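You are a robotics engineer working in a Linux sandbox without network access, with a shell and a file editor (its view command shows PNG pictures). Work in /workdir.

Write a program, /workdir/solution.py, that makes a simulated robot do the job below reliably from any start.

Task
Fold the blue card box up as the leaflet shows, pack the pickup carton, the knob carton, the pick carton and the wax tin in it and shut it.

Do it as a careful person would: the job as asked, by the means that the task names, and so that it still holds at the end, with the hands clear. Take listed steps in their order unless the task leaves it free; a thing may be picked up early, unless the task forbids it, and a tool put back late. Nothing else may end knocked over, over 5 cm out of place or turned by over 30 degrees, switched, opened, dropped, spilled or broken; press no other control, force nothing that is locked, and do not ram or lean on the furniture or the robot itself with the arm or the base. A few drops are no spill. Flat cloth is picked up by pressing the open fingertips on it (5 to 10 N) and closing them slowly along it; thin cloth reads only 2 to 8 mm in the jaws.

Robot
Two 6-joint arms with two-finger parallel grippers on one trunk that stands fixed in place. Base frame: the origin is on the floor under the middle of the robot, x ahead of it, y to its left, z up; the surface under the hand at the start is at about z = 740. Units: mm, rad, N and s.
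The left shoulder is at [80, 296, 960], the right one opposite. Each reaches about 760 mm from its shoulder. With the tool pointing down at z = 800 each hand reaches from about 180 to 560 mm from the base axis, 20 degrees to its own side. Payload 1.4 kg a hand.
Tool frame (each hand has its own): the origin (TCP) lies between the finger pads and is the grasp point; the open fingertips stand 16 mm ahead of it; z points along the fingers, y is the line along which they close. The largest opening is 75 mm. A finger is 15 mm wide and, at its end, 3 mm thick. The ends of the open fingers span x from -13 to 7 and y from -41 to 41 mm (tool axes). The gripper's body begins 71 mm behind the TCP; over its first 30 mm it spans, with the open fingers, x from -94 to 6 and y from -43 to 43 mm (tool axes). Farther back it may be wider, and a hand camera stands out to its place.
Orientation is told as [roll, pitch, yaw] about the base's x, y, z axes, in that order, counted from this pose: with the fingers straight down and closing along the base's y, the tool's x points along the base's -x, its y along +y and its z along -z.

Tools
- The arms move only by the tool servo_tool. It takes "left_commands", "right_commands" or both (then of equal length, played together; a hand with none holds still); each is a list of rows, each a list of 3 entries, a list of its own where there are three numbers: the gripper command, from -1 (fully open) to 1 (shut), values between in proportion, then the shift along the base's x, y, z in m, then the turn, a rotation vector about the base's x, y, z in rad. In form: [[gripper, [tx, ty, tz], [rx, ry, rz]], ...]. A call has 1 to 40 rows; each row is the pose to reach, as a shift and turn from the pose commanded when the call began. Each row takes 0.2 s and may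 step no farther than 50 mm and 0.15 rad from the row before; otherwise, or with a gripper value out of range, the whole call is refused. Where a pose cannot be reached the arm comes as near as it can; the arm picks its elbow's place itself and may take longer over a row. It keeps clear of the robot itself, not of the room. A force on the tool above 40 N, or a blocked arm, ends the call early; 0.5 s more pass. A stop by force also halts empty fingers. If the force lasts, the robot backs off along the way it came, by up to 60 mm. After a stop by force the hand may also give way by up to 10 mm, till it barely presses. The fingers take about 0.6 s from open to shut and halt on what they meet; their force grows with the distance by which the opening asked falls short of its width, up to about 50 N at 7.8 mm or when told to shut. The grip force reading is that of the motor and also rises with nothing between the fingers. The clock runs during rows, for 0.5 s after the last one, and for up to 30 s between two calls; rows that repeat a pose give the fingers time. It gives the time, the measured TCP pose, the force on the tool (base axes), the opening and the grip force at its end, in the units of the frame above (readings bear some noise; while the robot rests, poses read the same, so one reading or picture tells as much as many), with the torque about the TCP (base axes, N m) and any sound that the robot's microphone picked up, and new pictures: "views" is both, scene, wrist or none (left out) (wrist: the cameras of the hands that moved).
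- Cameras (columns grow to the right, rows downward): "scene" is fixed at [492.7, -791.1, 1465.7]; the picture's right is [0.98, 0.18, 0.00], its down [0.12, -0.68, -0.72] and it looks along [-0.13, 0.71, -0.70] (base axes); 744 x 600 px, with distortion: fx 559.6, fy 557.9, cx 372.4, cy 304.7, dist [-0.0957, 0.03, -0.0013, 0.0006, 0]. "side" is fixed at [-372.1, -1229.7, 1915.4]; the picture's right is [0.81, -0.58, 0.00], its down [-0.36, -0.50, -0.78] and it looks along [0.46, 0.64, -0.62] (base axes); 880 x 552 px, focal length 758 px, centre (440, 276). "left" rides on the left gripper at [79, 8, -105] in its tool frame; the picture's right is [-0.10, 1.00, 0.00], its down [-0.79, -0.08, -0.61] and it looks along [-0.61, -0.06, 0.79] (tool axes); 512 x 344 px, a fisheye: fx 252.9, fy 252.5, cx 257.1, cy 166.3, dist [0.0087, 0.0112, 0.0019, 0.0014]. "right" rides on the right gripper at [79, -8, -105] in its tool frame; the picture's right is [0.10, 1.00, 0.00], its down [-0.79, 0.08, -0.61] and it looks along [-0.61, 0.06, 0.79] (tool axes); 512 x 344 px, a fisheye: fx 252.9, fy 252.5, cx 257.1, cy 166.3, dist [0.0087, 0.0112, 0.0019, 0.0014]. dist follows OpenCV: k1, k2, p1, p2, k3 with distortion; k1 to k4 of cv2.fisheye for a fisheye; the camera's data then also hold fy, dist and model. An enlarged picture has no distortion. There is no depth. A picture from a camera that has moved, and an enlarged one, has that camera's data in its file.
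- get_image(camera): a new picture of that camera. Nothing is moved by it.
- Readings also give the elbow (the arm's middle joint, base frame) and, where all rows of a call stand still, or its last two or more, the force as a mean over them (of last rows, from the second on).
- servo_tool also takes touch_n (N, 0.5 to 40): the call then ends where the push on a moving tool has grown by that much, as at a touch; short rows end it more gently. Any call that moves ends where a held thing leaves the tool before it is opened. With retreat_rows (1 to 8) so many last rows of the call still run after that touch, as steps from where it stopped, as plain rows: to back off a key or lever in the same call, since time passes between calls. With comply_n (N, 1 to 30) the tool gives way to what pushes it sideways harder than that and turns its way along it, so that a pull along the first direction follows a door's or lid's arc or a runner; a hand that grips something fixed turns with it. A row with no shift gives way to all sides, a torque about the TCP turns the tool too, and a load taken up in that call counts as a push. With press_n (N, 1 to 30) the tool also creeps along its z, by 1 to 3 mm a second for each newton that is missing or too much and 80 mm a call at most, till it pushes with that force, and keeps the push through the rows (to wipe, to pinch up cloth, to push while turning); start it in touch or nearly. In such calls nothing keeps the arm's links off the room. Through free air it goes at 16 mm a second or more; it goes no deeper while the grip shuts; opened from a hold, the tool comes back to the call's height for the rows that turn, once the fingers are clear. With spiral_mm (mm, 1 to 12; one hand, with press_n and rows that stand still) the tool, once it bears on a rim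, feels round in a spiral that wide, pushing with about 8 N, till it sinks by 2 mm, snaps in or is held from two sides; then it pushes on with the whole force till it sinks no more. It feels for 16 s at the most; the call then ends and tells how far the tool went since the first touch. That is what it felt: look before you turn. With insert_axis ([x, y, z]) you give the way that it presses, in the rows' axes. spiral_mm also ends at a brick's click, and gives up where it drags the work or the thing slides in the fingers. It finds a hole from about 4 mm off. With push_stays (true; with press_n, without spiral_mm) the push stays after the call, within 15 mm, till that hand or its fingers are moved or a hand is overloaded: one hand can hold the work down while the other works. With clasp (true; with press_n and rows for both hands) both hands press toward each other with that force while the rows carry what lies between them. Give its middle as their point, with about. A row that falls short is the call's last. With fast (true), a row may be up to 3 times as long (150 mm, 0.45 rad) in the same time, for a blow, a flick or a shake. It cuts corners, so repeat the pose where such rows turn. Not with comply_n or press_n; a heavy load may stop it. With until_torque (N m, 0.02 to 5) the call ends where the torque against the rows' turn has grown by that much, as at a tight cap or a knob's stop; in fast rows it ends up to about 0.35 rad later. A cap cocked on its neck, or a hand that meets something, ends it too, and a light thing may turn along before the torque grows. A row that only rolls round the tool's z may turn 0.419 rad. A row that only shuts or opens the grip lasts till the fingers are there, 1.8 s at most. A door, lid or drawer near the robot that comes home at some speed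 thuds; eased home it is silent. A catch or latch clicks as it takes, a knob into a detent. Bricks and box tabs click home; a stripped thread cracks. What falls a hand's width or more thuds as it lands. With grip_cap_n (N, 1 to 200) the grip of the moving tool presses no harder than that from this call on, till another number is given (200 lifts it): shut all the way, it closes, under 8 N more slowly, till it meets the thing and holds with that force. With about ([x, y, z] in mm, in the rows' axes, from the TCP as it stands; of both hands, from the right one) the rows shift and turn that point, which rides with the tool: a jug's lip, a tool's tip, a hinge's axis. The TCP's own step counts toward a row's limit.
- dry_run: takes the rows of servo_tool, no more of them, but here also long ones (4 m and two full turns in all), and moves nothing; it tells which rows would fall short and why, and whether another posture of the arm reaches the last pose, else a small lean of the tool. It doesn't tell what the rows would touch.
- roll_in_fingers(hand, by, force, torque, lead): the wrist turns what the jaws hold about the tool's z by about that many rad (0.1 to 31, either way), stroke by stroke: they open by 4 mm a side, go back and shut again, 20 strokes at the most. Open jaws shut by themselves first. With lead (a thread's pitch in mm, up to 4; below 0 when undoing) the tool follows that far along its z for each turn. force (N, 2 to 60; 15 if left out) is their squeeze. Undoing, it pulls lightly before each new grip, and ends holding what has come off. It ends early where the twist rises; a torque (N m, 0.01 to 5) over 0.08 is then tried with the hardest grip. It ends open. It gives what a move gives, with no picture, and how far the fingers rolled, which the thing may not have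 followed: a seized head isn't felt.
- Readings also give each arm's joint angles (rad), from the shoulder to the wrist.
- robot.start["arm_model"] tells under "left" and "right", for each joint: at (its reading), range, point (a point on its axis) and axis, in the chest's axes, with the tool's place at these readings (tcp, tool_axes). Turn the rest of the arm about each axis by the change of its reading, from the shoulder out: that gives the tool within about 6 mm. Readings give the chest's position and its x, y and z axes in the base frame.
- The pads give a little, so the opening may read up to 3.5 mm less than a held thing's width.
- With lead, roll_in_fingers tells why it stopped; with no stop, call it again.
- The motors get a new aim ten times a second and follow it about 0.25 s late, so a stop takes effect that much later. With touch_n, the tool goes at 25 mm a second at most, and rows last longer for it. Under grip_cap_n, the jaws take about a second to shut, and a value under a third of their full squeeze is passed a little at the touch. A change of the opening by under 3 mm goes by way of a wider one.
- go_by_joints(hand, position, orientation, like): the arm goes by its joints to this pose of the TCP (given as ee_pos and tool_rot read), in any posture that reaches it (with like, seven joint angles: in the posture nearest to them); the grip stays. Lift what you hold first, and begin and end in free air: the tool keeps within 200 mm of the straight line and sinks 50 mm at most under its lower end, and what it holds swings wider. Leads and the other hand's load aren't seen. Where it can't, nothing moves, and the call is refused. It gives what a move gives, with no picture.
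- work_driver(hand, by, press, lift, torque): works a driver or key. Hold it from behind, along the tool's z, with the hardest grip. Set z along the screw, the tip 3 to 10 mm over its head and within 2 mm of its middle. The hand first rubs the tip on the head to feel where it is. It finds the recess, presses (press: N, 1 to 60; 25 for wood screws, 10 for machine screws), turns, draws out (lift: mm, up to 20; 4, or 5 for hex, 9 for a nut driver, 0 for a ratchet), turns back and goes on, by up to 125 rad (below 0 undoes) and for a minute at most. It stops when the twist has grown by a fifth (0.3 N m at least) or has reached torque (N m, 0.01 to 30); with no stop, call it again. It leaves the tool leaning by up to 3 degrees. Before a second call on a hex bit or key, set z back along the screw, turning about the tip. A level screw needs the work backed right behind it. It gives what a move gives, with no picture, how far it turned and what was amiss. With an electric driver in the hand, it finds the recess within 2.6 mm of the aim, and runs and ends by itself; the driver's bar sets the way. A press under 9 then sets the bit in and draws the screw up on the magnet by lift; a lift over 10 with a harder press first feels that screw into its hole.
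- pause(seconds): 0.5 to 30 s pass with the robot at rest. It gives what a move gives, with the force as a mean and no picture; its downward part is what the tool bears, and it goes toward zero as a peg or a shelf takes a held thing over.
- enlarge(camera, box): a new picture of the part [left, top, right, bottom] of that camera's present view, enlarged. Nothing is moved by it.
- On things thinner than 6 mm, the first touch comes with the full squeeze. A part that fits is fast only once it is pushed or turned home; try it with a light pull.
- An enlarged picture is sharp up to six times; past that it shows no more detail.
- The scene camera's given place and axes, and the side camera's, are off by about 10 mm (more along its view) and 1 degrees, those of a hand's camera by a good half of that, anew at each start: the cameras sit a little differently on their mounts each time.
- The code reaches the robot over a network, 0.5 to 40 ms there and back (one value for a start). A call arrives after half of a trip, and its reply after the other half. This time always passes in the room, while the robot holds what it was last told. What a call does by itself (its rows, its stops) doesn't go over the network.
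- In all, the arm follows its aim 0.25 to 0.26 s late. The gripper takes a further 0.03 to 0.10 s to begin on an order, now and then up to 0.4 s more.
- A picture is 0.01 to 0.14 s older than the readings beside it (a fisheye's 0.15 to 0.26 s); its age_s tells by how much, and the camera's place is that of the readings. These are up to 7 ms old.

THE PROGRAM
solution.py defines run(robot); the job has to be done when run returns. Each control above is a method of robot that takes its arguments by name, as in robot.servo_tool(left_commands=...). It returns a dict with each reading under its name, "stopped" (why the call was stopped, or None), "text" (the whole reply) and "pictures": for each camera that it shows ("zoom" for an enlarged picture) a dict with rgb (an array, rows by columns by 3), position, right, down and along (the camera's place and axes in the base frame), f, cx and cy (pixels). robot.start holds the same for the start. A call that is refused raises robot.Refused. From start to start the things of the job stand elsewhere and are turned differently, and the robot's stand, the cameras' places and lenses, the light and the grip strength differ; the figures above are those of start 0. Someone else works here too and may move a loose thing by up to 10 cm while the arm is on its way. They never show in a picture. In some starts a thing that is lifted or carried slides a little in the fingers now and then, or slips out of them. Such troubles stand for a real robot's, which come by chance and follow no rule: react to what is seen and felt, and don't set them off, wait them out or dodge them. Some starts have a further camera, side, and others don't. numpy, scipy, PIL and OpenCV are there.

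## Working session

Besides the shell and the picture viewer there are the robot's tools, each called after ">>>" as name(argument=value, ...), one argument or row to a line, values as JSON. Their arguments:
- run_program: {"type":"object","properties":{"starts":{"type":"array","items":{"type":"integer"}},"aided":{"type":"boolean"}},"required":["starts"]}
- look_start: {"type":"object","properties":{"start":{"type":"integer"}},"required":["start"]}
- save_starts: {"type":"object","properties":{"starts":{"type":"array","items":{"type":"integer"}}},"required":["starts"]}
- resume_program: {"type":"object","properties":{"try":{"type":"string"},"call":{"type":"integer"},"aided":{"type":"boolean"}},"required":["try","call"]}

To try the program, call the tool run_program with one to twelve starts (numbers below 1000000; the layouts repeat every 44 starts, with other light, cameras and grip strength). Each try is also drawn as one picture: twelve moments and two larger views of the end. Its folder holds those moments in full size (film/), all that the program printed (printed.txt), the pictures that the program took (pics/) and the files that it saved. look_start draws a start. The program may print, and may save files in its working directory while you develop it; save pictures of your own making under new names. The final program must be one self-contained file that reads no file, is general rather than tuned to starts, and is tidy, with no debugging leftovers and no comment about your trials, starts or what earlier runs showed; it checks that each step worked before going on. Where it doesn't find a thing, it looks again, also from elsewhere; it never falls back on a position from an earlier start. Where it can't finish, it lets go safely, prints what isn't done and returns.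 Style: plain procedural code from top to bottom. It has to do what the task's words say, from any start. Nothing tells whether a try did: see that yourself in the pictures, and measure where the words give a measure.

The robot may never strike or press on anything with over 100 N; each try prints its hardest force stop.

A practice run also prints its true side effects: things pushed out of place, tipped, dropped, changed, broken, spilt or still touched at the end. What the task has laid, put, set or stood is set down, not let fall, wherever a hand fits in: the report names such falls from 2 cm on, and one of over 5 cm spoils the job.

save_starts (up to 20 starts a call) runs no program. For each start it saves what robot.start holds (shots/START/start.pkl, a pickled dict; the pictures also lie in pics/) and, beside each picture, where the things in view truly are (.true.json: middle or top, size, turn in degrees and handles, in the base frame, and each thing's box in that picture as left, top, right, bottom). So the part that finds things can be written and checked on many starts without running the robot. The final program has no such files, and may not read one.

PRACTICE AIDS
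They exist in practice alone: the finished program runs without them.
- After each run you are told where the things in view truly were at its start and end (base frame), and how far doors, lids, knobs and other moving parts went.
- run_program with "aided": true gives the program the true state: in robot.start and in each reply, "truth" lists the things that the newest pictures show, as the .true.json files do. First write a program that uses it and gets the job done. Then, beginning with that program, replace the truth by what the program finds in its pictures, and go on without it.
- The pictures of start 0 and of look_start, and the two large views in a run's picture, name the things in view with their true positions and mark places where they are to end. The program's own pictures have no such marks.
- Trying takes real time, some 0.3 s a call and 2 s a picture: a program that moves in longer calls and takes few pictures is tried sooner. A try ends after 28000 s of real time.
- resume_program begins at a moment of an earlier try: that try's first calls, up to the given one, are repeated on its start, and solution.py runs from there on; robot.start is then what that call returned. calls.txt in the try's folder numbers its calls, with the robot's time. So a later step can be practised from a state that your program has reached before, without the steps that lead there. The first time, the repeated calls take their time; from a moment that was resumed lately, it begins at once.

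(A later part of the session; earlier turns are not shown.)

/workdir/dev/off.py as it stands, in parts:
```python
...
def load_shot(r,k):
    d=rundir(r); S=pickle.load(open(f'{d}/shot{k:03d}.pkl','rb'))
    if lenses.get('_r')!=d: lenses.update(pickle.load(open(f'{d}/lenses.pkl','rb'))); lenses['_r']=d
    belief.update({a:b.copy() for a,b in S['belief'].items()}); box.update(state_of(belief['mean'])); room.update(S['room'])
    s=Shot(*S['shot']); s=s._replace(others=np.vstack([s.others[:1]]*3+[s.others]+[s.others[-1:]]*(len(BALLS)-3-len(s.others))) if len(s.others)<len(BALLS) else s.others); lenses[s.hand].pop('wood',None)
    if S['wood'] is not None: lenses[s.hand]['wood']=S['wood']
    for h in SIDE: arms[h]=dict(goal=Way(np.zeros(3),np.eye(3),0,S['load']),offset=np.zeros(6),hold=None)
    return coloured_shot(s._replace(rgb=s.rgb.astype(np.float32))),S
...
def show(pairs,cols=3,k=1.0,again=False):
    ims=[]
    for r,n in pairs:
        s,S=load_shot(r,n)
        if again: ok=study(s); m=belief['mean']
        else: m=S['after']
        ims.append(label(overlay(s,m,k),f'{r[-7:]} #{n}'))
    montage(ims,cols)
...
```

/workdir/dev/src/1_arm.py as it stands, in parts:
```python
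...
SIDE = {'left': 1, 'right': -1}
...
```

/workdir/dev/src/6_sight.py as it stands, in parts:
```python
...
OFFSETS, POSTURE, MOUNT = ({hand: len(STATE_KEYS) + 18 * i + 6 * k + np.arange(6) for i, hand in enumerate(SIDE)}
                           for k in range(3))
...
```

View /tmp/m.png

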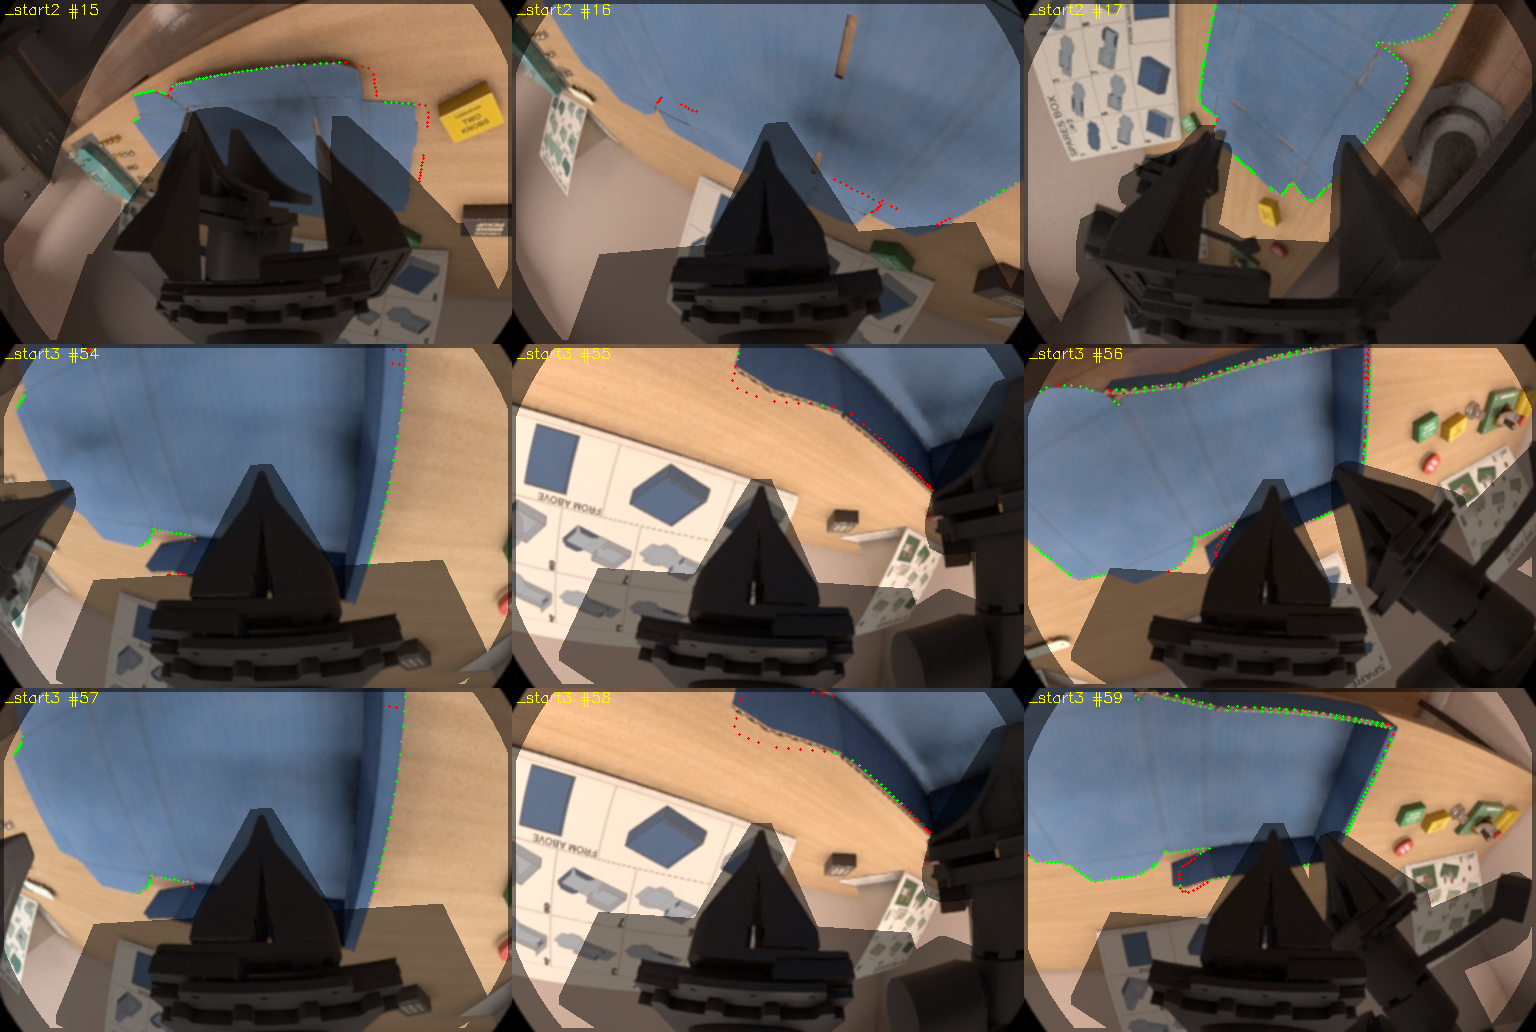

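```bash
cd /workdir/dev; head -24 ../runs/095_start2/log.txt | cut -c1-120; python3 -c "
exec(open('off.py').read())
show([('095_start2',n) for n in range(1,13)],4,0.8)
for n in (6,9,12,15,17,20):
    s,S=load_shot('095_start2',n); m=S['after']; print(n,s.hand,*[m[i[h]] for h in SIDE for i in (OFFSETS,MOUNT)]); print('   sd',*[np.sqrt(S['belief']['cov'].diagonal())[i[h]] for h in SIDE for i in (OFFSETS,MOUNT)])
"
```

```text
   0     0 == 0 finding the things cpu 0
  13    19 look#1r ok 189/190 429(-1) -186(+15) -4(+5)
  13    19 look#2r ok 177/179 423(-7) -194(+7) -8(+1)
  13    19 look#3r ok 136/137 423(-7) -194(+7) -8(+1)
  13    19 look#4l ok 140/147 433(+3) -215(-14) -12(-3)
  13    19 look#5l ok 73/74 432(+2) -214(-13) -12(-3)
  13    19 look#6l ok 72/72 432(+2) -215(-14) -12(-3)
  15    24 look#7l ok 90/91 432(+2) -216(-15) -12(-3)
  17    30 look#8l ok 103/139 434(+4) -223(-22) -13(-4)
  19    35 look#9l ok 76/80 435(+5) -223(-22) -13(-4)
  22    44 look#10r ok 52/53 433(+3) -224(-23) -13(-4)
  24    50 look#11r ok 118/125 433(+3) -224(-23) -13(-4)
  26    57 look#12r ok 159/163 433(+3) -223(-22) -13(-4)
  26    57 room 252.0 692.0 pickup[570.  57.  90.] knob c[392.  49. 111.] pick c[645. -63.  41.] wax ti[339. 162.  22.]
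  26    57 == 1 the side walls cpu 6
  26    57  choose_place -> 0 (433 -223 -13) 2s
  26    57  choose_place -> 0 (433 -223 -13) 0s
  26    57 fold side- 86 157 164 (375 -120 2)
  26    57  crease side- 157 (375 -120 2) 9
  26    57     choose_place -> 0 (433 -223 -13) 2s
  26    57    make_room -> P(12 {hand: right, flip: 1, along: 0, pitch: 3} None) 4s
  26    57   lift side- right {hand: right, flip: 1, along: 0, pitch: 3}
  29    76     look#13r ok 38/38 432(+2) -223(-22) -13(-4)
  47    99    look#14r ok 39/39 429(-0) -222(-21) -13(-4) S-=22?/17
6 left [ 2.6 -1.9 -0.8  0.3  2.3  0. ] [-8.9 -5.3 11.3 -0.5 -1.   1.3] [-3.1 -0.2 -0.   1.3 -1.4  5. ] [-1.8  2.4  4.5 -0.5 -0.7  0.4]
   sd [0.5 0.7 0.9 0.8 0.6 0.9] [1.1 1.3 0.9 0.5 0.5 0.4] [0.6 0.5 0.6 0.4 0.5 0.6] [0.9 1.2 0.9 0.4 0.4 0.4]
9 left [ 3.2 -0.8 -1.7 -0.5  3.  -0.4] [-9.6 -5.8  9.7 -0.7 -0.4  1.2] [-4.1 -0.1 -0.3  1.3 -1.3  4.8] [-1.8  2.2  4.5 -0.6 -0.7  0.4]
   sd [0.3 0.5 0.8 0.6 0.3 0.5] [0.7 0.9 0.7 0.3 0.3 0.3] [0.5 0.5 0.6 0.4 0.5 0.6] [0.9 1.2 0.9 0.4 0.4 0.4]
12 right [ 3.4 -1.  -1.5 -0.5  3.1 -0.5] [-9.6 -5.7  9.6 -0.7 -0.4  1.2] [-4.4 -0.4  0.2  1.4 -1.3  4.8] [-1.8  1.9  4.9 -0.7 -0.8  0.3]
   sd [0.3 0.5 0.7 0.5 0.3 0.5] [0.7 0.8 0.7 0.3 0.3 0.3] [0.4 0.4 0.5 0.3 0.3 0.5] [0.7 0.8 0.8 0.2 0.3 0.3]
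15 left [ 3.3 -1.  -1.3 -0.5  3.2 -0.5] [-9.7 -5.8  9.5 -0.7 -0.3  1.1] [-4.3 -0.3  0.3  1.2 -1.2  4.7] [-1.7  1.8  4.5 -0.7 -0.7  0.4]
   sd [0.3 0.5 0.7 0.5 0.3 0.5] [0.7 0.8 0.7 0.3 0.3 0.3] [0.4 0.3 0.4 0.3 0.2 0.4] [0.6 0.7 0.7 0.2 0.2 0.3]
17 right [ 3.4 -1.  -1.3 -0.5  3.2 -0.4] [-9.6 -5.8  9.5 -0.7 -0.3  1.1] [-4.3 -0.3  0.2  1.2 -1.2  4.6] [-2.   1.8  4.4 -0.7 -0.6  0.4]
   sd [0.2 0.5 0.7 0.5 0.3 0.5] [0.6 0.8 0.7 0.3 0.3 0.3] [0.4 0.3 0.4 0.3 0.2 0.4] [0.6 0.7 0.7 0.2 0.2 0.3]
20 left [ 3.4 -0.9 -1.4 -0.4  3.1 -0.5] [-9.6 -6.   9.5 -0.8 -0.3  1.1] [-4.4 -0.3  0.2  1.2 -1.1  4.6] [-2.1  1.8  4.4 -0.7 -0.6  0.4]
   sd [0.2 0.5 0.7 0.5 0.3 0.5] [0.6 0.8 0.7 0.3 0.3 0.3] [0.4 0.3 0.4 0.3 0.2 0.4] [0.6 0.7 0.7 0.2 0.2 0.3]
```

View /tmp/m.png

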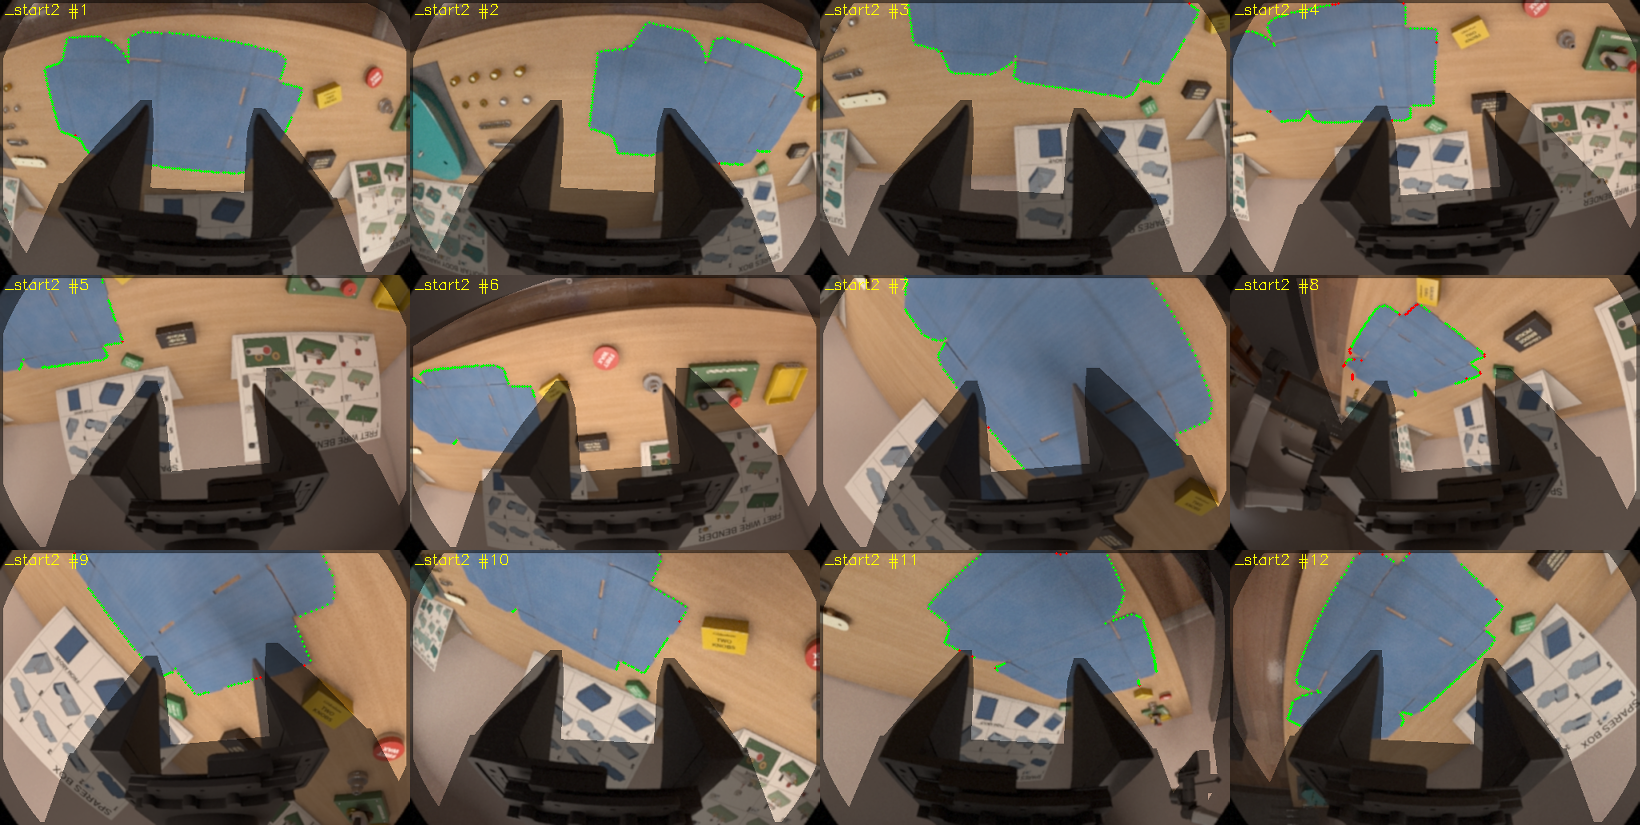

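```bash
cd /workdir/dev; wc -l src/*; cat src/1_arm* 
```

```text
   159 src/1_arm.py
   110 src/2_box.py
   200 src/3_ways.py
   242 src/4_plan.py
   277 src/5_motion.py
   446 src/6_sight.py
   167 src/7_table.py
   131 src/8_look.py
   749 src/9_steps.py
  2481 total
"""Folds the blue card box up, packs the four spares in it and shuts it.

The box is tracked as a jointed model that is fitted to the hand cameras' pictures; the same
fit calibrates the arms. Each fold is planned for both hands (one holds, one folds), played
with the expected forces fed forward, and measured before the next one begins.
Lengths are in mm, forces in N, and angles in degrees except for the arms' joints.
"""
import re
from collections import namedtuple
from itertools import product

import cv2
import numpy as np
from scipy import ndimage
from scipy.spatial.transform import Rotation

rad, deg, norm = np.radians, np.degrees, np.linalg.norm


class Setback(Exception):
    """A move went wrong; the step may be tried again."""


class Failure(Exception):
    """A step cannot be finished."""


# ---------------------------------------------------------------- the arms

SIDE = {'left': 1, 'right': -1}
OTHER = {'left': 'right', 'right': 'left'}
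TABLE = 740.0
UP = np.array([0.0, 0.0, 1.0])
DOWNWARD = np.diag([-1.0, 1.0, -1.0])
TIP = np.array([-3.0, 0.0, 16.0])  # the shut fingertips, in the tool's axes
JOINT_REF = rad([0, 0, 90, 90, 90, 0])
JOINT_MIN = np.array([-2.583, -1.535, 0.035, -1.535, 0.035, -2.059])
JOINT_MAX = np.array([3.019, 2.059, 3.054, 1.535, 3.106, 2.059])
JOINT_STIFFNESS = np.array([80, 80, 80, 10, 10, 10]) * 1000.0  # N mm a rad
JOINT_FRICTION = rad([0.3, 0.65, 0.5, 0.45, 0.35, 0.35])  # by how much a joint trails its aim
# An added margin round the robot itself, and how far the tool may turn off its aim before the arm
# counts as blocked. Stops make both stricter until the next step.
DARING = dict(margin=0.0, give=18.0)
caution = dict(DARING)

# A pose of the TCP, the opening, and the force and torque that the hand is to exert there.
Way = namedtuple('Way', 'p R gap load', defaults=(0.0, np.zeros(6)))


def spin(axis, angle):
    """Rotation matrices about the x, y or z axis (0, 1, 2); the angle is in rad."""
    c, s = np.cos(angle), np.sin(angle)
    i, j = (axis + 1) % 3, (axis + 2) % 3
    R = np.zeros(np.shape(angle) + (3, 3))
    R[..., axis, axis] = 1
    R[..., i, i] = R[..., j, j] = c
    R[..., j, i], R[..., i, j] = s, -s
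    return R


def from_rotvec(vector):
    return Rotation.from_rotvec(vector).as_matrix()


def to_rotvec(R):
    return Rotation.from_matrix(R).as_rotvec()


def sin(angle):
    return np.sin(rad(angle))


def cos(angle):
    return np.cos(rad(angle))


def wrapped(angle, period=360):
    return (angle + period / 2) % period - period / 2


def links(hand, q):
    """Origin and axes of the upper arm, the forearm, both wrist links and the tool."""
    s, d = SIDE[hand], np.asarray(q) - JOINT_REF
    R1 = spin(2, -s * d[..., 0])
    R2 = R1 @ spin(1, d[..., 1])
    R3 = R2 @ spin(1, d[..., 2])
    R4 = R3 @ spin(1, d[..., 3])
    R5 = R4 @ spin(0, s * d[..., 4])
    R6 = R5 @ spin(2, s * d[..., 5])
    shoulder = R1 @ [20, 0, 0] + [60, 300 * s, 960]
    elbow = shoulder + R2 @ [0, 0, 264]
    wrist = elbow + R3 @ [245, 0, 60]
    knuckle = wrist + R4 @ [0, 0, -74]
    return [(shoulder, R2), (elbow, R3), (wrist, R4), (knuckle, R5),
            (knuckle + R6 @ [-44, 0, -166.3], R6 @ DOWNWARD)]


def forward(hand, q):
    return links(hand, q)[-1]


def inverse(hand, p, R):
    """Joint angles for tool poses, and how far (rad) they are within the arm's range."""
    s, flange = SIDE[hand], R @ DOWNWARD
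    knuckle = p + flange @ [44, 0, 166.3] - [60, 300 * s, 960]
    azimuth = np.arctan2(knuckle[..., 1], knuckle[..., 0])
    M = spin(2, -azimuth) @ flange
    pitch = np.arctan2(M[..., 0, 2], M[..., 2, 2])
    tilt = np.arcsin(np.clip(-M[..., 1, 2], -1, 1))
    roll = np.arctan2(M[..., 1, 0], M[..., 1, 1])
    x = np.hypot(knuckle[..., 0], knuckle[..., 1]) - 20 + 74 * np.sin(pitch)
    z = knuckle[..., 2] + 74 * np.cos(pitch)
    upper, fore = 264, np.hypot(245, 60)
    stretch = (x * x + z * z - upper ** 2 - fore ** 2) / (2 * upper * fore)
    bend = np.arccos(np.clip(stretch, -1, 0.94))
    lift = np.arctan2(x, z) - np.arctan2(fore * np.sin(bend), upper + fore * np.cos(bend))
    elbow = bend - np.arctan2(245, 60)
    q = JOINT_REF + np.stack([-s * azimuth, lift, elbow, pitch - lift - elbow, s * tilt, s * roll], -1)
    return q, np.minimum(np.minimum(q - JOINT_MIN, JOINT_MAX - q).min(-1), 0.88 - stretch)


def joints_at(hand, pose):
    return inverse(hand, pose[0], pose[1])[0]


def joint_axes(hand, q):
    """Direction of each joint's axis and a point on it."""
    s = SIDE[hand]
    (shoulder, R2), (elbow, _), (wrist, R4), (knuckle, R5), _ = links(hand, q)
    axes = np.broadcast_arrays(-s * UP, R2[..., 1], R2[..., 1], R2[..., 1], s * R4[..., 0], s * R5[..., 2])
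    points = np.broadcast_arrays([60, 300 * s, 960], shoulder, elbow, wrist, knuckle, knuckle)
    return np.stack(axes, -2), np.stack(points, -2)


def joint_give(hand, q, load):
    """How far the soft joints give when the tool exerts this load, or as much of it as they bear."""
    axes, points = joint_axes(hand, q)
    torques = np.cross(forward(hand, q)[0][..., None, :] - points, load[..., None, :3]) + load[..., None, 3:]
    give = (axes * torques).sum(-1) / JOINT_STIFFNESS
    turn = deg(norm((axes * give[..., None]).sum(-2), axis=-1, keepdims=True))
    return give * caution['give'] / np.maximum(turn, caution['give'])


def fingertip(tip, R, gap=0.0, force=(0, 0, 0), finger=0, bearing=None):
    """The way point with a finger's tip (-1, 1; 0 is between them) at `tip`.

    The force acts at that same finger unless `bearing` names another.
    """
    def lever(f):
        return R @ (TIP + [0, f * gap / 2, 0])
    torque = np.cross(lever(finger if bearing is None else bearing), force)
    return Way(tip - lever(finger), R, gap, np.r_[force, torque])


def shifted(way, by):
    """The same way point elsewhere and without its load."""
    return Way(way.p + by, way.R, way.gap)
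```

```bash
cd /workdir/dev; cat src/6_sight*
```

```text
# ---------------------------------------------------------------- seeing the box
# One Gaussian belief holds the box's state and, for each arm, its joints' lasting offsets,
# their further offsets in the present posture, and its camera's offset on its mount.

STATE_KEYS = ['x', 'y', 'turn'] + FOLDS
OFFSETS, POSTURE, MOUNT = ({hand: len(STATE_KEYS) + 18 * i + 6 * k + np.arange(6) for i, hand in enumerate(SIDE)}
                           for k in range(3))
belief = {}
lenses = {}
# A picture: the arm's joints and opening, the other arm's balls, whether the hand carries a spare, the
# pixels that no arm covers, the colours, their blueness (1 on the card, 0 or less elsewhere) and its contrast.
Shot = namedtuple('Shot', 'hand q gap others laden seen rgb blue contrast', defaults=[None] * 5)
Camera = namedtuple('Camera', 'position axes lens')
Edges = namedtuple('Edges', 'points pixels normals panel weight')


def start_belief(start):
    spread = np.r_[200, 200, 40, np.full(len(FOLDS), 0.3), np.tile(np.r_[[1.2] * 3, [2.2] * 3, [0.3] * 6, [7] * 3, [0.6] * 3], 2)]
    belief.update(mean=np.r_[400, -130, np.zeros(len(spread) - 2)], cov=np.diag(spread ** 2))
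    box.update(state_of(belief['mean']))
    for hand in SIDE:
        picture, tool = start['pictures'][hand], measured(hand)
        axes = np.array([picture[k] for k in ('right', 'down', 'along')]).T
        focal, centre = np.array([picture['f'], picture['fy']]), np.array([picture['cx'], picture['cy']])
        flat = (np.moveaxis(np.indices(picture['rgb'].shape[:2])[::-1], 0, -1) - centre) / focal
        bent = angle = norm(flat, axis=-1, keepdims=True) + 1e-9
        for _ in range(4):
            angle = bent / np.polyval([*picture['dist'][::-1], 1], angle * angle)
        lenses[hand] = dict(at=(picture['position'] - tool.p) @ tool.R, dist=picture['dist'], focal=focal,
                            centre=centre, axes=Rotation.from_matrix(tool.R.T @ axes).as_matrix(),
                            rays=np.concatenate([flat / bent * np.sin(angle), np.cos(angle)], -1),
                            circle=(bent[..., 0] < 1.09).astype(np.uint8))


def state_of(mean):
    return dict(zip(STATE_KEYS, map(float, mean)))


def redraw(index, value, spread):
    belief['mean'][index] = value
    belief['cov'][index] = belief['cov'][:, index] = 0
    belief['cov'][index, index] = np.square(spread)


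def expect(spread, values):
    """Sets what a move should have made of some of the box's state."""
    for key, value in values.items():
        redraw(STATE_KEYS.index(key), value, spread / 2 if key == 'turn' else spread)
    box.update(values)


def expect_slide(spread):
    """A touch may have shifted the box, and its raised panels a little."""
    loose = [3 + i for i, name in enumerate(FOLDS) if box[name] > 4 and doubt(name) < 2 and name not in locked]
    belief['cov'][[0, 1, 2], [0, 1, 2]] += np.square([spread, spread, spread / 2.5])
    belief['cov'][loose, loose] += 1.5 ** 2


def doubt(key):
    index = STATE_KEYS.index(key)
    return np.sqrt(belief['cov'][index, index])


def seen_from(shot, mean=None):
    """The tool's true pose at a shot."""
    mean = belief['mean'] if mean is None else mean
    return forward(shot.hand, shot.q + rad(mean[OFFSETS[shot.hand]] + mean[POSTURE[shot.hand]]))


def camera(shot, mean=None):
    mean = belief['mean'] if mean is None else mean
    (p, R), lens, mount = seen_from(shot, mean), lenses[shot.hand], mean[MOUNT[shot.hand]]
    return Camera(p + R @ (lens['at'] + mount[:3]), R @ from_rotvec(rad(mount[3:])) @ lens['axes'], lens)


def project(cam, points):
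    local = (points - cam.position) @ cam.axes
    radius = np.hypot(local[..., 0], local[..., 1]) + 1e-9
    angle = np.minimum(np.arctan2(radius, local[..., 2]), 1.6)
    bent = angle * np.polyval([*cam.lens['dist'][::-1], 1], angle * angle)
    return local[..., :2] * (bent / radius)[..., None] * cam.lens['focal'] + cam.lens['centre']


def on_plane(cam, height):
    """For each pixel, the x and y at which its ray is this high over the table."""
    rays = cam.lens['rays'] @ cam.axes.T
    return cam.position[:2] + rays[..., :2] * (TABLE + height - cam.position[2]) / np.minimum(rays[..., 2:], -0.01)


def sample(image, pixels, order=1):
    return ndimage.map_coordinates(image, [pixels[..., 1], pixels[..., 0]], order=order)


def fill_hull(mask, pixels, value):
    hull = cv2.convexHull(np.round(np.clip(pixels, -2000, 2000) * 8).astype(np.int32))
    cv2.fillConvexPoly(mask, hull, value, shift=3)


def masked(shot):
    """The shot with the pixels marked that the robot does not cover."""
    cam = camera(shot)
    mask = cam.lens['circle'].copy()
    if cam.position[2] > PLATE[1, 2]:
        mask[on_plane(cam, PLATE[1, 2] - TABLE)[..., 0] < PLATE[1, 0] + 8] = 0
    p, R = seen_from(shot)
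    parts = [[(x, f * (shot.gap / 2 + y), TIP[2] - d) for d in (0, 40, 78) for x in (8, -13 - 0.84 * d)
              for y in (0, 3.5 + 0.26 * d)] for f in (-1, 1)]
    parts.append(list(product((-94, -40, 8), (-62, 0, 62), (-95, -58))))
    if shot.laden:
        parts.append(list(product((-48, 40), (-25, 25), (-12, 22))))
    for part in parts:
        fill_hull(mask, project(cam, p + np.array(part) @ R.T), 0)
    ring = np.array([(cos(a), sin(a), 0) for a in range(0, 360, 45)]) @ cam.axes.T
    for group in ([3, 4, 5], [5, 6, 7], [6, 7, 8, 9], [6, 10, 11], [11, 12], [12, 13, 14], list(range(15, len(BALLS)))):
        if ((shot.others[group] - cam.position) @ cam.axes[:, 2]).min() > 5:
            hull = shot.others[group, None] + (RADII[group, None, None] + 5) * ring
            fill_hull(mask, project(cam, hull).reshape(-1, 2), 0)
    return shot._replace(seen=cv2.erode(mask, np.ones((9, 9), np.uint8), borderValue=0))


def coloured_shot(shot):
    rgb = shot.rgb
    blue = (rgb[..., 2] - rgb[..., 0]) / (rgb.sum(-1) + 40)
    card = blue[blue > 0.1]
    return masked(shot._replace(blue=blue / (np.median(card) if len(card) > 500 else 0.25),
                                contrast=rgb[..., 2] - 0.8 * rgb[..., 0]))


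def make_shot(hand, picture):
    return coloured_shot(Shot(hand, joints_at(hand, measured(hand)), opening(hand), balls_of(OTHER[hand]), carrying(hand),
                              None, cv2.GaussianBlur(picture['rgb'].astype(np.float32), (0, 0), 0.7)))


def take_shot(hand):
    send(hand, [arms[hand]['aim']], views='wrist')
    pictures = now['pictures'] if hand in now['pictures'] else link['robot'].get_image(camera=hand)['pictures']
    return make_shot(hand, pictures[hand])


def rim_samples(name, spacing=6.0):
    """Points round a panel: u, v, the outward direction, and whether the card is cut there."""
    corners, rows = PANELS[name].outline, []
    hinges = [other for other in FOLDS if name in (other, PANELS[other].parent)]
    for a, b in zip(corners, np.roll(corners, -1, 0)):
        length = norm(b - a)
        along = (b - a) / length
        cut = all(np.abs((np.array([a, b]) - PANELS[other].hinge) @ PANELS[other].outward).max() > 0.1 for other in hinges)
        rows += [(*(a + along * s), along[1], -along[0], cut) for s in np.arange(4, length - 3, spacing)]
    return np.array([row for row in rows if row[1] < 191 or abs(abs(row[0]) - 50) > 18])  # not at the tabs


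RIMS = {name: rim_samples(name) for name in PANELS}


def first_hit(frames, origin, rays):
    """How far along each ray, in ray lengths, it first meets the card."""
    nearest = np.full(len(rays), np.inf)
    for name, (R, t) in frames.items():
        normals = BOUNDS[name][0] @ R.T
        rates = normals @ rays.T + 1e-12
        s = (BOUNDS[name][1] - normals @ (origin - t))[:, None] / rates
        enters, leaves = np.where(rates < 0, s, 0).max(0), np.where(rates > 0, s, np.inf).min(0)
        nearest = np.where(enters < leaves, np.minimum(nearest, enters), nearest)
    return nearest


def edges_in_view(shot, mean, names=PANELS):
    """The places at which the picture should show blue card ending against something else."""
    cam, state = camera(shot, mean), state_of(mean)
    frames = {name: frame(state, name) for name in PANELS}
    parts = []
    for index, (name, (R, t)) in enumerate(frames.items()):
        if name in names:
            rim, face = RIMS[name], R[:, 2] * np.sign((cam.position - t) @ R[:, 2])
            parts.append(np.c_[rim[:, :2] @ R[:, :2].T + t + HALF_CARD * face, rim[:, 2:4] @ R[:, :2].T,
                               np.tile(face, (len(rim), 1)), rim[:, 4], np.full(len(rim), index)])
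    parts = np.vstack(parts)
    parts = parts[sample(shot.seen, project(cam, parts[:, :3]), 0) > 0]
    points, outward, face, cut = parts[:, :3], parts[:, 3:6], parts[:, 6:9], parts[:, 9] > 0
    rays, along = points - cam.position, np.cross(face, outward)
    pixel = norm(rays, axis=1) / cam.lens['focal'][0]
    aside = np.cross(along, rays)
    aside *= (np.sign((aside * outward).sum(1)) / (norm(aside, axis=1) + 1e-9))[:, None]
    brown = -2 * HALF_CARD * (face * aside).sum(1) * cut > 2.2 * pixel  # then both borders of the cut may show
    bare = np.isinf(first_hit(frames, cam.position, rays + 3 * pixel[:, None] * aside))
    index = np.r_[np.flatnonzero(bare | brown), np.flatnonzero(brown)]
    points = np.vstack([points[bare | brown], (points - 2 * HALF_CARD * face)[brown]])
    aside = np.vstack([aside[bare | brown], -aside[brown]])
    card = first_hit(frames, cam.position, points - cam.position - 2.5 * pixel[index, None] * aside)
    keep = (np.isfinite(card) & ((card - 1) * norm(rays[index], axis=1) > -2 - 3 * pixel[index])
            & (norm(np.cross(along, rays), axis=1) > 70 * pixel)[index])
    points, aside, index = points[keep], aside[keep], index[keep]
    pixels = project(cam, points)
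    normals = (project(cam, points + along[index]) - pixels)[:, ::-1] * [1, -1]
    normals *= (np.sign((normals * (project(cam, points + aside) - pixels)).sum(1)) / norm(normals, axis=1))[:, None]
    return Edges(points, pixels, normals, parts[index, 10].astype(int), np.where(cut[index], 1.0, 0.4))


def find_edges(shot, edges, reach):
    """How far along its normal each edge lies in the picture; NaN where there is none."""
    s = np.arange(-reach.max() - 3, reach.max() + 3.1, 0.5)
    lines = edges.pixels[:, None] + edges.normals[:, None] * s[:, None]
    blue, contrast, seen = sample(shot.blue, lines), sample(shot.contrast, lines), sample(shot.seen, lines, 0)
    drop = contrast[:, 3:-7] - contrast[:, 7:-3]
    inside, outside = blue[:, 1:-11], blue[:, 10:-2]
    left, peak, right, s = drop[:, :-2], drop[:, 1:-1], drop[:, 2:], s[6:-6]
    card = (inside > 0.4) & (inside - outside > 0.3) | (inside > 0.2) & (inside - outside > 0.8)  # lit or in deep shade
    good = (peak >= left) & (peak > right) & (peak > 5) & card & (seen[:, 10:-2] > 0) & (np.abs(s) <= reach[:, None])
    rating = good * np.minimum(inside - outside, 1) * np.exp(-0.7 * (s / reach[:, None]) ** 2)
    i, k = np.arange(len(rating)), rating.argmax(1)
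    bend = np.minimum(left[i, k] - 2 * peak[i, k] + right[i, k], -1e-6)
    return np.where(good[i, k], s[k] + np.clip(0.25 * (left[i, k] - right[i, k]) / bend, -0.5, 0.5), np.nan)


def edge_slopes(shot, mean, edges):
    """How each edge moves along its normal, in pixels, with each number of the belief."""
    hand, cam, state, points = shot.hand, camera(shot, mean), state_of(mean), edges.points
    gradient = np.stack([((project(cam, points + 0.5 * e) - edges.pixels) * edges.normals).sum(1) / 0.5
                         for e in np.eye(3)], 1)

    def about(axis, pivot):
        return rad((np.cross(points - pivot, gradient) * axis).sum(1))
    slopes = np.zeros((len(points), len(mean)))
    slopes[:, :2] = gradient[:, :2]
    slopes[:, 2] = about(UP, frame(state)[1])
    for i, name in enumerate(FOLDS):
        pivot, axes = hinge(state, name)
        moved = [list(PANELS).index(other) for other in carried_by([name])]
        slopes[:, 3 + i] = about(axes[:, 0], pivot) * np.isin(edges.panel, moved)
    q = shot.q + rad(mean[OFFSETS[hand]] + mean[POSTURE[hand]])
    slopes[:, OFFSETS[hand]] = slopes[:, POSTURE[hand]] = -np.stack([about(*j) for j in zip(*joint_axes(hand, q))], 1)
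    R = forward(hand, q)[1]
    slopes[:, MOUNT[hand]] = -np.c_[gradient @ R, np.stack([about(axis, cam.position) for axis in R.T], 1)]
    return slopes


def fit(shot, mean, prior, spread, names=PANELS, widest=24.0):
    """Fits a belief (prior, spread) to the named panels' edges. Gives its mean and covariance."""
    mean, cov, stiffness = mean.copy(), spread, np.linalg.inv(spread)
    for widest in np.maximum(widest * 0.62 ** np.arange(8), 2.5):
        edges = edges_in_view(shot, mean, names)
        if len(edges.points) < 8:
            break
        slopes = edge_slopes(shot, mean, edges)
        reach = np.clip(3 * np.sqrt(((slopes @ spread) * slopes).sum(1)), 2.5, widest)
        off = find_edges(shot, edges, reach)
        found = np.isfinite(off)
        slopes, off, scale, change = slopes[found], off[found], np.maximum(reach[found] / 3, 0.8), np.zeros(len(mean))
        for _ in range(4):
            weight = edges.weight[found] / (1 + ((off - slopes @ change) / scale) ** 2) / np.maximum(scale, 1.5) ** 2
            cov = np.linalg.inv(stiffness + slopes.T * weight @ slopes)
            change = cov @ (slopes.T @ (weight * off) + stiffness @ (prior - mean))
        mean += change
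    return mean, (cov + cov.T) / 2


def agreement(shot, mean, names=PANELS, within=1.8):
    """For each edge that should be in view: its panel, its weight, and whether it is there."""
    edges = edges_in_view(shot, mean, names)
    if not len(edges.points):
        return edges.panel, edges.weight, np.zeros(0, bool)
    return edges.panel, edges.weight, np.isfinite(find_edges(shot, edges, np.full(len(edges.points), within)))


def drawn(shot, mean, names):
    """The pixels that these panels should cover."""
    cam, state, mask = camera(shot, mean), state_of(mean), np.zeros_like(shot.seen)
    for name in names:
        corners = outline(state, name)
        rim = np.linspace(corners, np.roll(corners, -1, 0), 8, axis=1).reshape(-1, 3)
        cv2.fillPoly(mask, [np.round(8 * project(cam, rim)).astype(np.int32)], 1, shift=3)
    return mask


def blue_beside(shot, mean, names):
    """For each pixel that no other panels than these cover: 1 where it is blue, -1 where it is not."""
    return (np.clip(4 * shot.blue, 0, 2) - 1) * shot.seen * (1 - drawn(shot, mean, set(PANELS) - set(names)))


def fit_fold(shot, mean, prior, cov, name, names):
    """Seeks a doubtful fold among all its angles and fits the named panels with it."""
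    index, moved = STATE_KEYS.index(name), [other for other in carried_by([name]) if other in names]
    beside = blue_beside(shot, mean, carried_by([name])) / 150

    def turned(angle):
        return np.r_[mean[:index], angle, mean[index + 1:]]

    def rating(trial, among, within):
        _, weight, there = agreement(shot, trial, among, within)
        surprise = np.log1p(((trial[index] - prior[index]) / doubt(name)) ** 2)
        return (weight * (there - 0.4)).sum() + np.clip(beside[drawn(shot, trial, moved) > 0].sum(), -15, 15) - 2 * surprise
    angles = np.arange(-51 if 'ear' in name else 0, 136 if name == 'inner' else 121, 3.0)
    ratings = np.convolve([rating(turned(angle), moved, 3.5) for angle in angles], [0.25, 0.5, 0.25], 'same')
    peaks = np.flatnonzero(ratings == ndimage.maximum_filter1d(ratings, 5))
    narrow = cov.copy()
    narrow[index, index] = 5 ** 2
    trials = [fit(shot, turned(angle), np.r_[prior[:index], angle, prior[index + 1:]], narrow, names, 12)[0]
              for angle in (prior[index], *angles[peaks[np.argsort(-ratings[peaks])[:2]]])]
    return max(trials, key=lambda trial: rating(trial, names, 1.8))


def search_box(shot, mean, span, turns):
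    """The box's place, within a span of the believed one, that best covers the picture's blue."""
    cam, state = camera(shot, mean), state_of(mean)
    frames = {name: frame(state, name) for name in PANELS}
    R, t = frames['floor']
    card, around = [], []
    for name, (Q, s) in frames.items():
        rim = RIMS[name][::6]
        card.append((rim[:, :2] - 6 * rim[:, 2:4]) @ Q[:, :2].T + s)
        around.append((rim[:, :2] + 12 * rim[:, 2:4]) @ Q[:, :2].T + s)
    card, around = np.vstack(card), np.vstack(around)
    around = around[np.isinf(first_hit(frames, cam.position, around - cam.position))]
    local = (np.vstack([card, around]) - t) @ R
    signs = np.r_[np.ones(len(card)), -np.ones(len(around)) * len(card) / len(around)]
    evidence = cv2.GaussianBlur((2 * np.clip(2 * shot.blue, 0, 1) - 1) * shot.seen, (0, 0), 2.5)
    signs_on_blue, best = np.maximum(evidence, 0) + 0.35 * np.minimum(evidence, 0), mean[:3]
    for span, turns, count in ((span, turns, 21), (span / 7, turns / 7, 7)):
        shifts = np.array([(*best[:2] + d, t[2]) for d in product(np.linspace(-span, span, count), repeat=2)])
        turns = best[2] + np.linspace(-turns, turns, count)
        ratings = np.array([sample(signs_on_blue, project(cam, shifts[:, None] + local @ spin(2, rad(turn)).T), 0) @ signs
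                            for turn in turns])
        i, k = np.unravel_index(ratings.argmax(), ratings.shape)
        best = np.r_[shifts[k, :2], turns[i]]
    return best


def quality(shot, mean):
    _, weight, there = agreement(shot, mean)
    return (weight * there).sum() / (weight.sum() + 8)


def widened(cov):
    """The doubt about a box that someone has moved."""
    return cov + np.diag(np.r_[30, 30, 10, np.zeros(len(cov) - 3)] ** 2)


def find_box(shot, names):
    """Fits the named panels, seeking the box if it isn't where it should be. Gives the fit, its prior and its doubt."""
    prior, cov, lost = belief['mean'].copy(), belief['cov'].copy(), doubt('x') > 50
    mean = prior if lost else fit(shot, prior, prior, cov, names)[0]
    _, weight, there = agreement(shot, mean, names)
    if not lost and (weight * there).sum() >= 0.7 * weight.sum():
        return mean, prior, cov
    start = np.r_[search_box(shot, prior, *((220, 60) if lost else (120, 35))), prior[3:]]
    other = fit(shot, start, prior, cov, names)[0], prior, cov  # it may be the arm that is off
    if lost or quality(shot, other[0]) <= 0.7 or (other[0] - prior) @ np.linalg.solve(cov, other[0] - prior) >= 40:
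        other = fit(shot, start, start, widened(cov), names)[0], start, widened(cov)
    return other if quality(shot, other[0]) > quality(shot, mean) + 0.08 else (mean, prior, cov)


def find_lid(shot):
    """Seeks the back wall, the lid and the flap together. Gives the fit, its prior and its doubt."""
    index, moved = [STATE_KEYS.index(name) for name in LID_FOLDS], carried_by(['back'])
    start, cov, found = belief['mean'].copy(), belief['cov'].copy(), []
    cov[index, index] = 5.5 ** 2

    def posed(angles):
        trial = start.copy()
        trial[index] = angles
        return trial
    for moves in range(3):
        beside = blue_beside(shot, start, moved)
        ranked = sorted(product(range(10, 91, 8), range(0, 92, 7), (45, 68, 90)),
                        key=lambda angles: -beside[drawn(shot, posed(angles), moved) > 0].sum())
        for trial in map(posed, [start[index], *ranked[:5]]):
            spread = widened(cov) if moves else cov
            mean = fit(shot, trial, trial, spread)[0]
            found.append((quality(shot, mean) - 0.1 * (moves > 0), mean, trial, spread))
        best = max(found, key=lambda option: option[0])
        if best[0] > 0.7:
            break
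        start[index] = ranked[0]
        start[:3] = search_box(shot, start, 110, 30)
    return best[1:]


def study(shot):
    """Brings the belief up to date with a picture. Tells whether the picture bore it out."""
    redraw(POSTURE[shot.hand], 0, 0.3 + 0.06 * norm(goal(shot.hand).load[:3]))
    loose = [name for name in FOLDS if doubt(name) > 6]
    if 'lid' in loose:
        loose = [name for name in loose if name not in LID_FOLDS]
        mean, prior, cov = find_lid(shot)
        if quality(shot, mean) < 0.6:
            return False
    else:
        mean, prior, cov = find_box(shot, [name for name in PANELS if name not in carried_by(loose)])
    for count, name in enumerate(loose):
        mean = fit_fold(shot, mean, prior, cov, name, [other for other in PANELS if other not in carried_by(loose[count + 1:])])
        prior[STATE_KEYS.index(name)] = mean[STATE_KEYS.index(name)]
    mean, cov = fit(shot, mean, prior, cov, widest=4.0)
    panel, weight, there = agreement(shot, mean)
    if weight.sum() < 12 or (weight * there).sum() < 0.6 * weight.sum():
        _, weight, near = agreement(shot, belief['mean'], within=5)
        return weight.sum() < 15 or weight.sum() < 60 and (weight * near).sum() > 0.7 * weight.sum()  # too little in view to tell
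    before = {name: (box[name], doubt(name)) for name in loose}
    belief.update(mean=mean, cov=cov)
    box.update(state_of(mean))
    for name, (angle, spread) in before.items():  # a fold that was hardly seen stays as doubtful as it was
        own = there[np.isin(panel, [list(PANELS).index(other) for other in carried_by([name]) if other == name or other not in loose])]
        if own.sum() < max(6, 0.5 * len(own)) or doubt(name) > 5:
            expect(spread, {name: angle})
    return True


def fingertips_in(shot, expected):
    """The pixels of the open fingers' dark tips, or None where the background is dark too."""
    bright = shot.rgb.max(-1)
    dark = np.clip((0.75 - bright / np.percentile(bright, 75)) / 0.4, 0, 1)
    labels = ndimage.label(dark > 0.5)[0]
    gripper = labels == np.bincount(labels[-40:, 150:360].ravel(), minlength=2)[1:].argmax() + 1
    found = []
    for column, row in np.round(expected).astype(int):
        window = np.s_[row - 45:row + 55, column - 45:column + 45]
        part = dark[window] * ndimage.binary_dilation(gripper[window], iterations=2)
        widths = part.sum(1)
        top = np.argmax(widths > 2.5)
        if not 0 < top < 90 or widths[top + 8] > 18:
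            return None
        middle = (part[top:top + 2] * np.arange(90)).sum() / widths[top:top + 2].sum()
        found += [column - 45 + middle, row - 45 + np.interp(2.5, widths[top - 1:top + 1], [top - 1, top])]
    return found


def calibrate_mount(shots):
    """Takes the camera's place on its hand from where it shows the open fingertips."""
    index, mean = MOUNT[shots[0].hand], belief['mean']
    p, R = seen_from(shots[0])
    tips = p + np.array([(6.5, -39, 16), (6.5, 39, 16)]) @ R.T

    def pixels(change):
        trial = mean.copy()
        trial[index] += change
        return project(camera(shots[0], trial), tips).ravel()
    found = [pair for pair in (fingertips_in(shot, pixels(0).reshape(2, 2)) for shot in shots) if pair]
    if not found:
        return
    cov = belief['cov'][np.ix_(index, index)]
    for _ in range(4):
        slopes = np.array([(pixels(0.01 * e) - pixels(0)) / 0.01 for e in np.eye(6)]).T
        gain = cov @ slopes.T @ np.linalg.inv(slopes @ cov @ slopes.T + 0.6 ** 2 * np.eye(4))
        mean[index] = gain @ (np.median(found, 0) - pixels(0) + slopes @ mean[index])
    belief['cov'][np.ix_(index, index)] = cov - gain @ slopes @ cov
```

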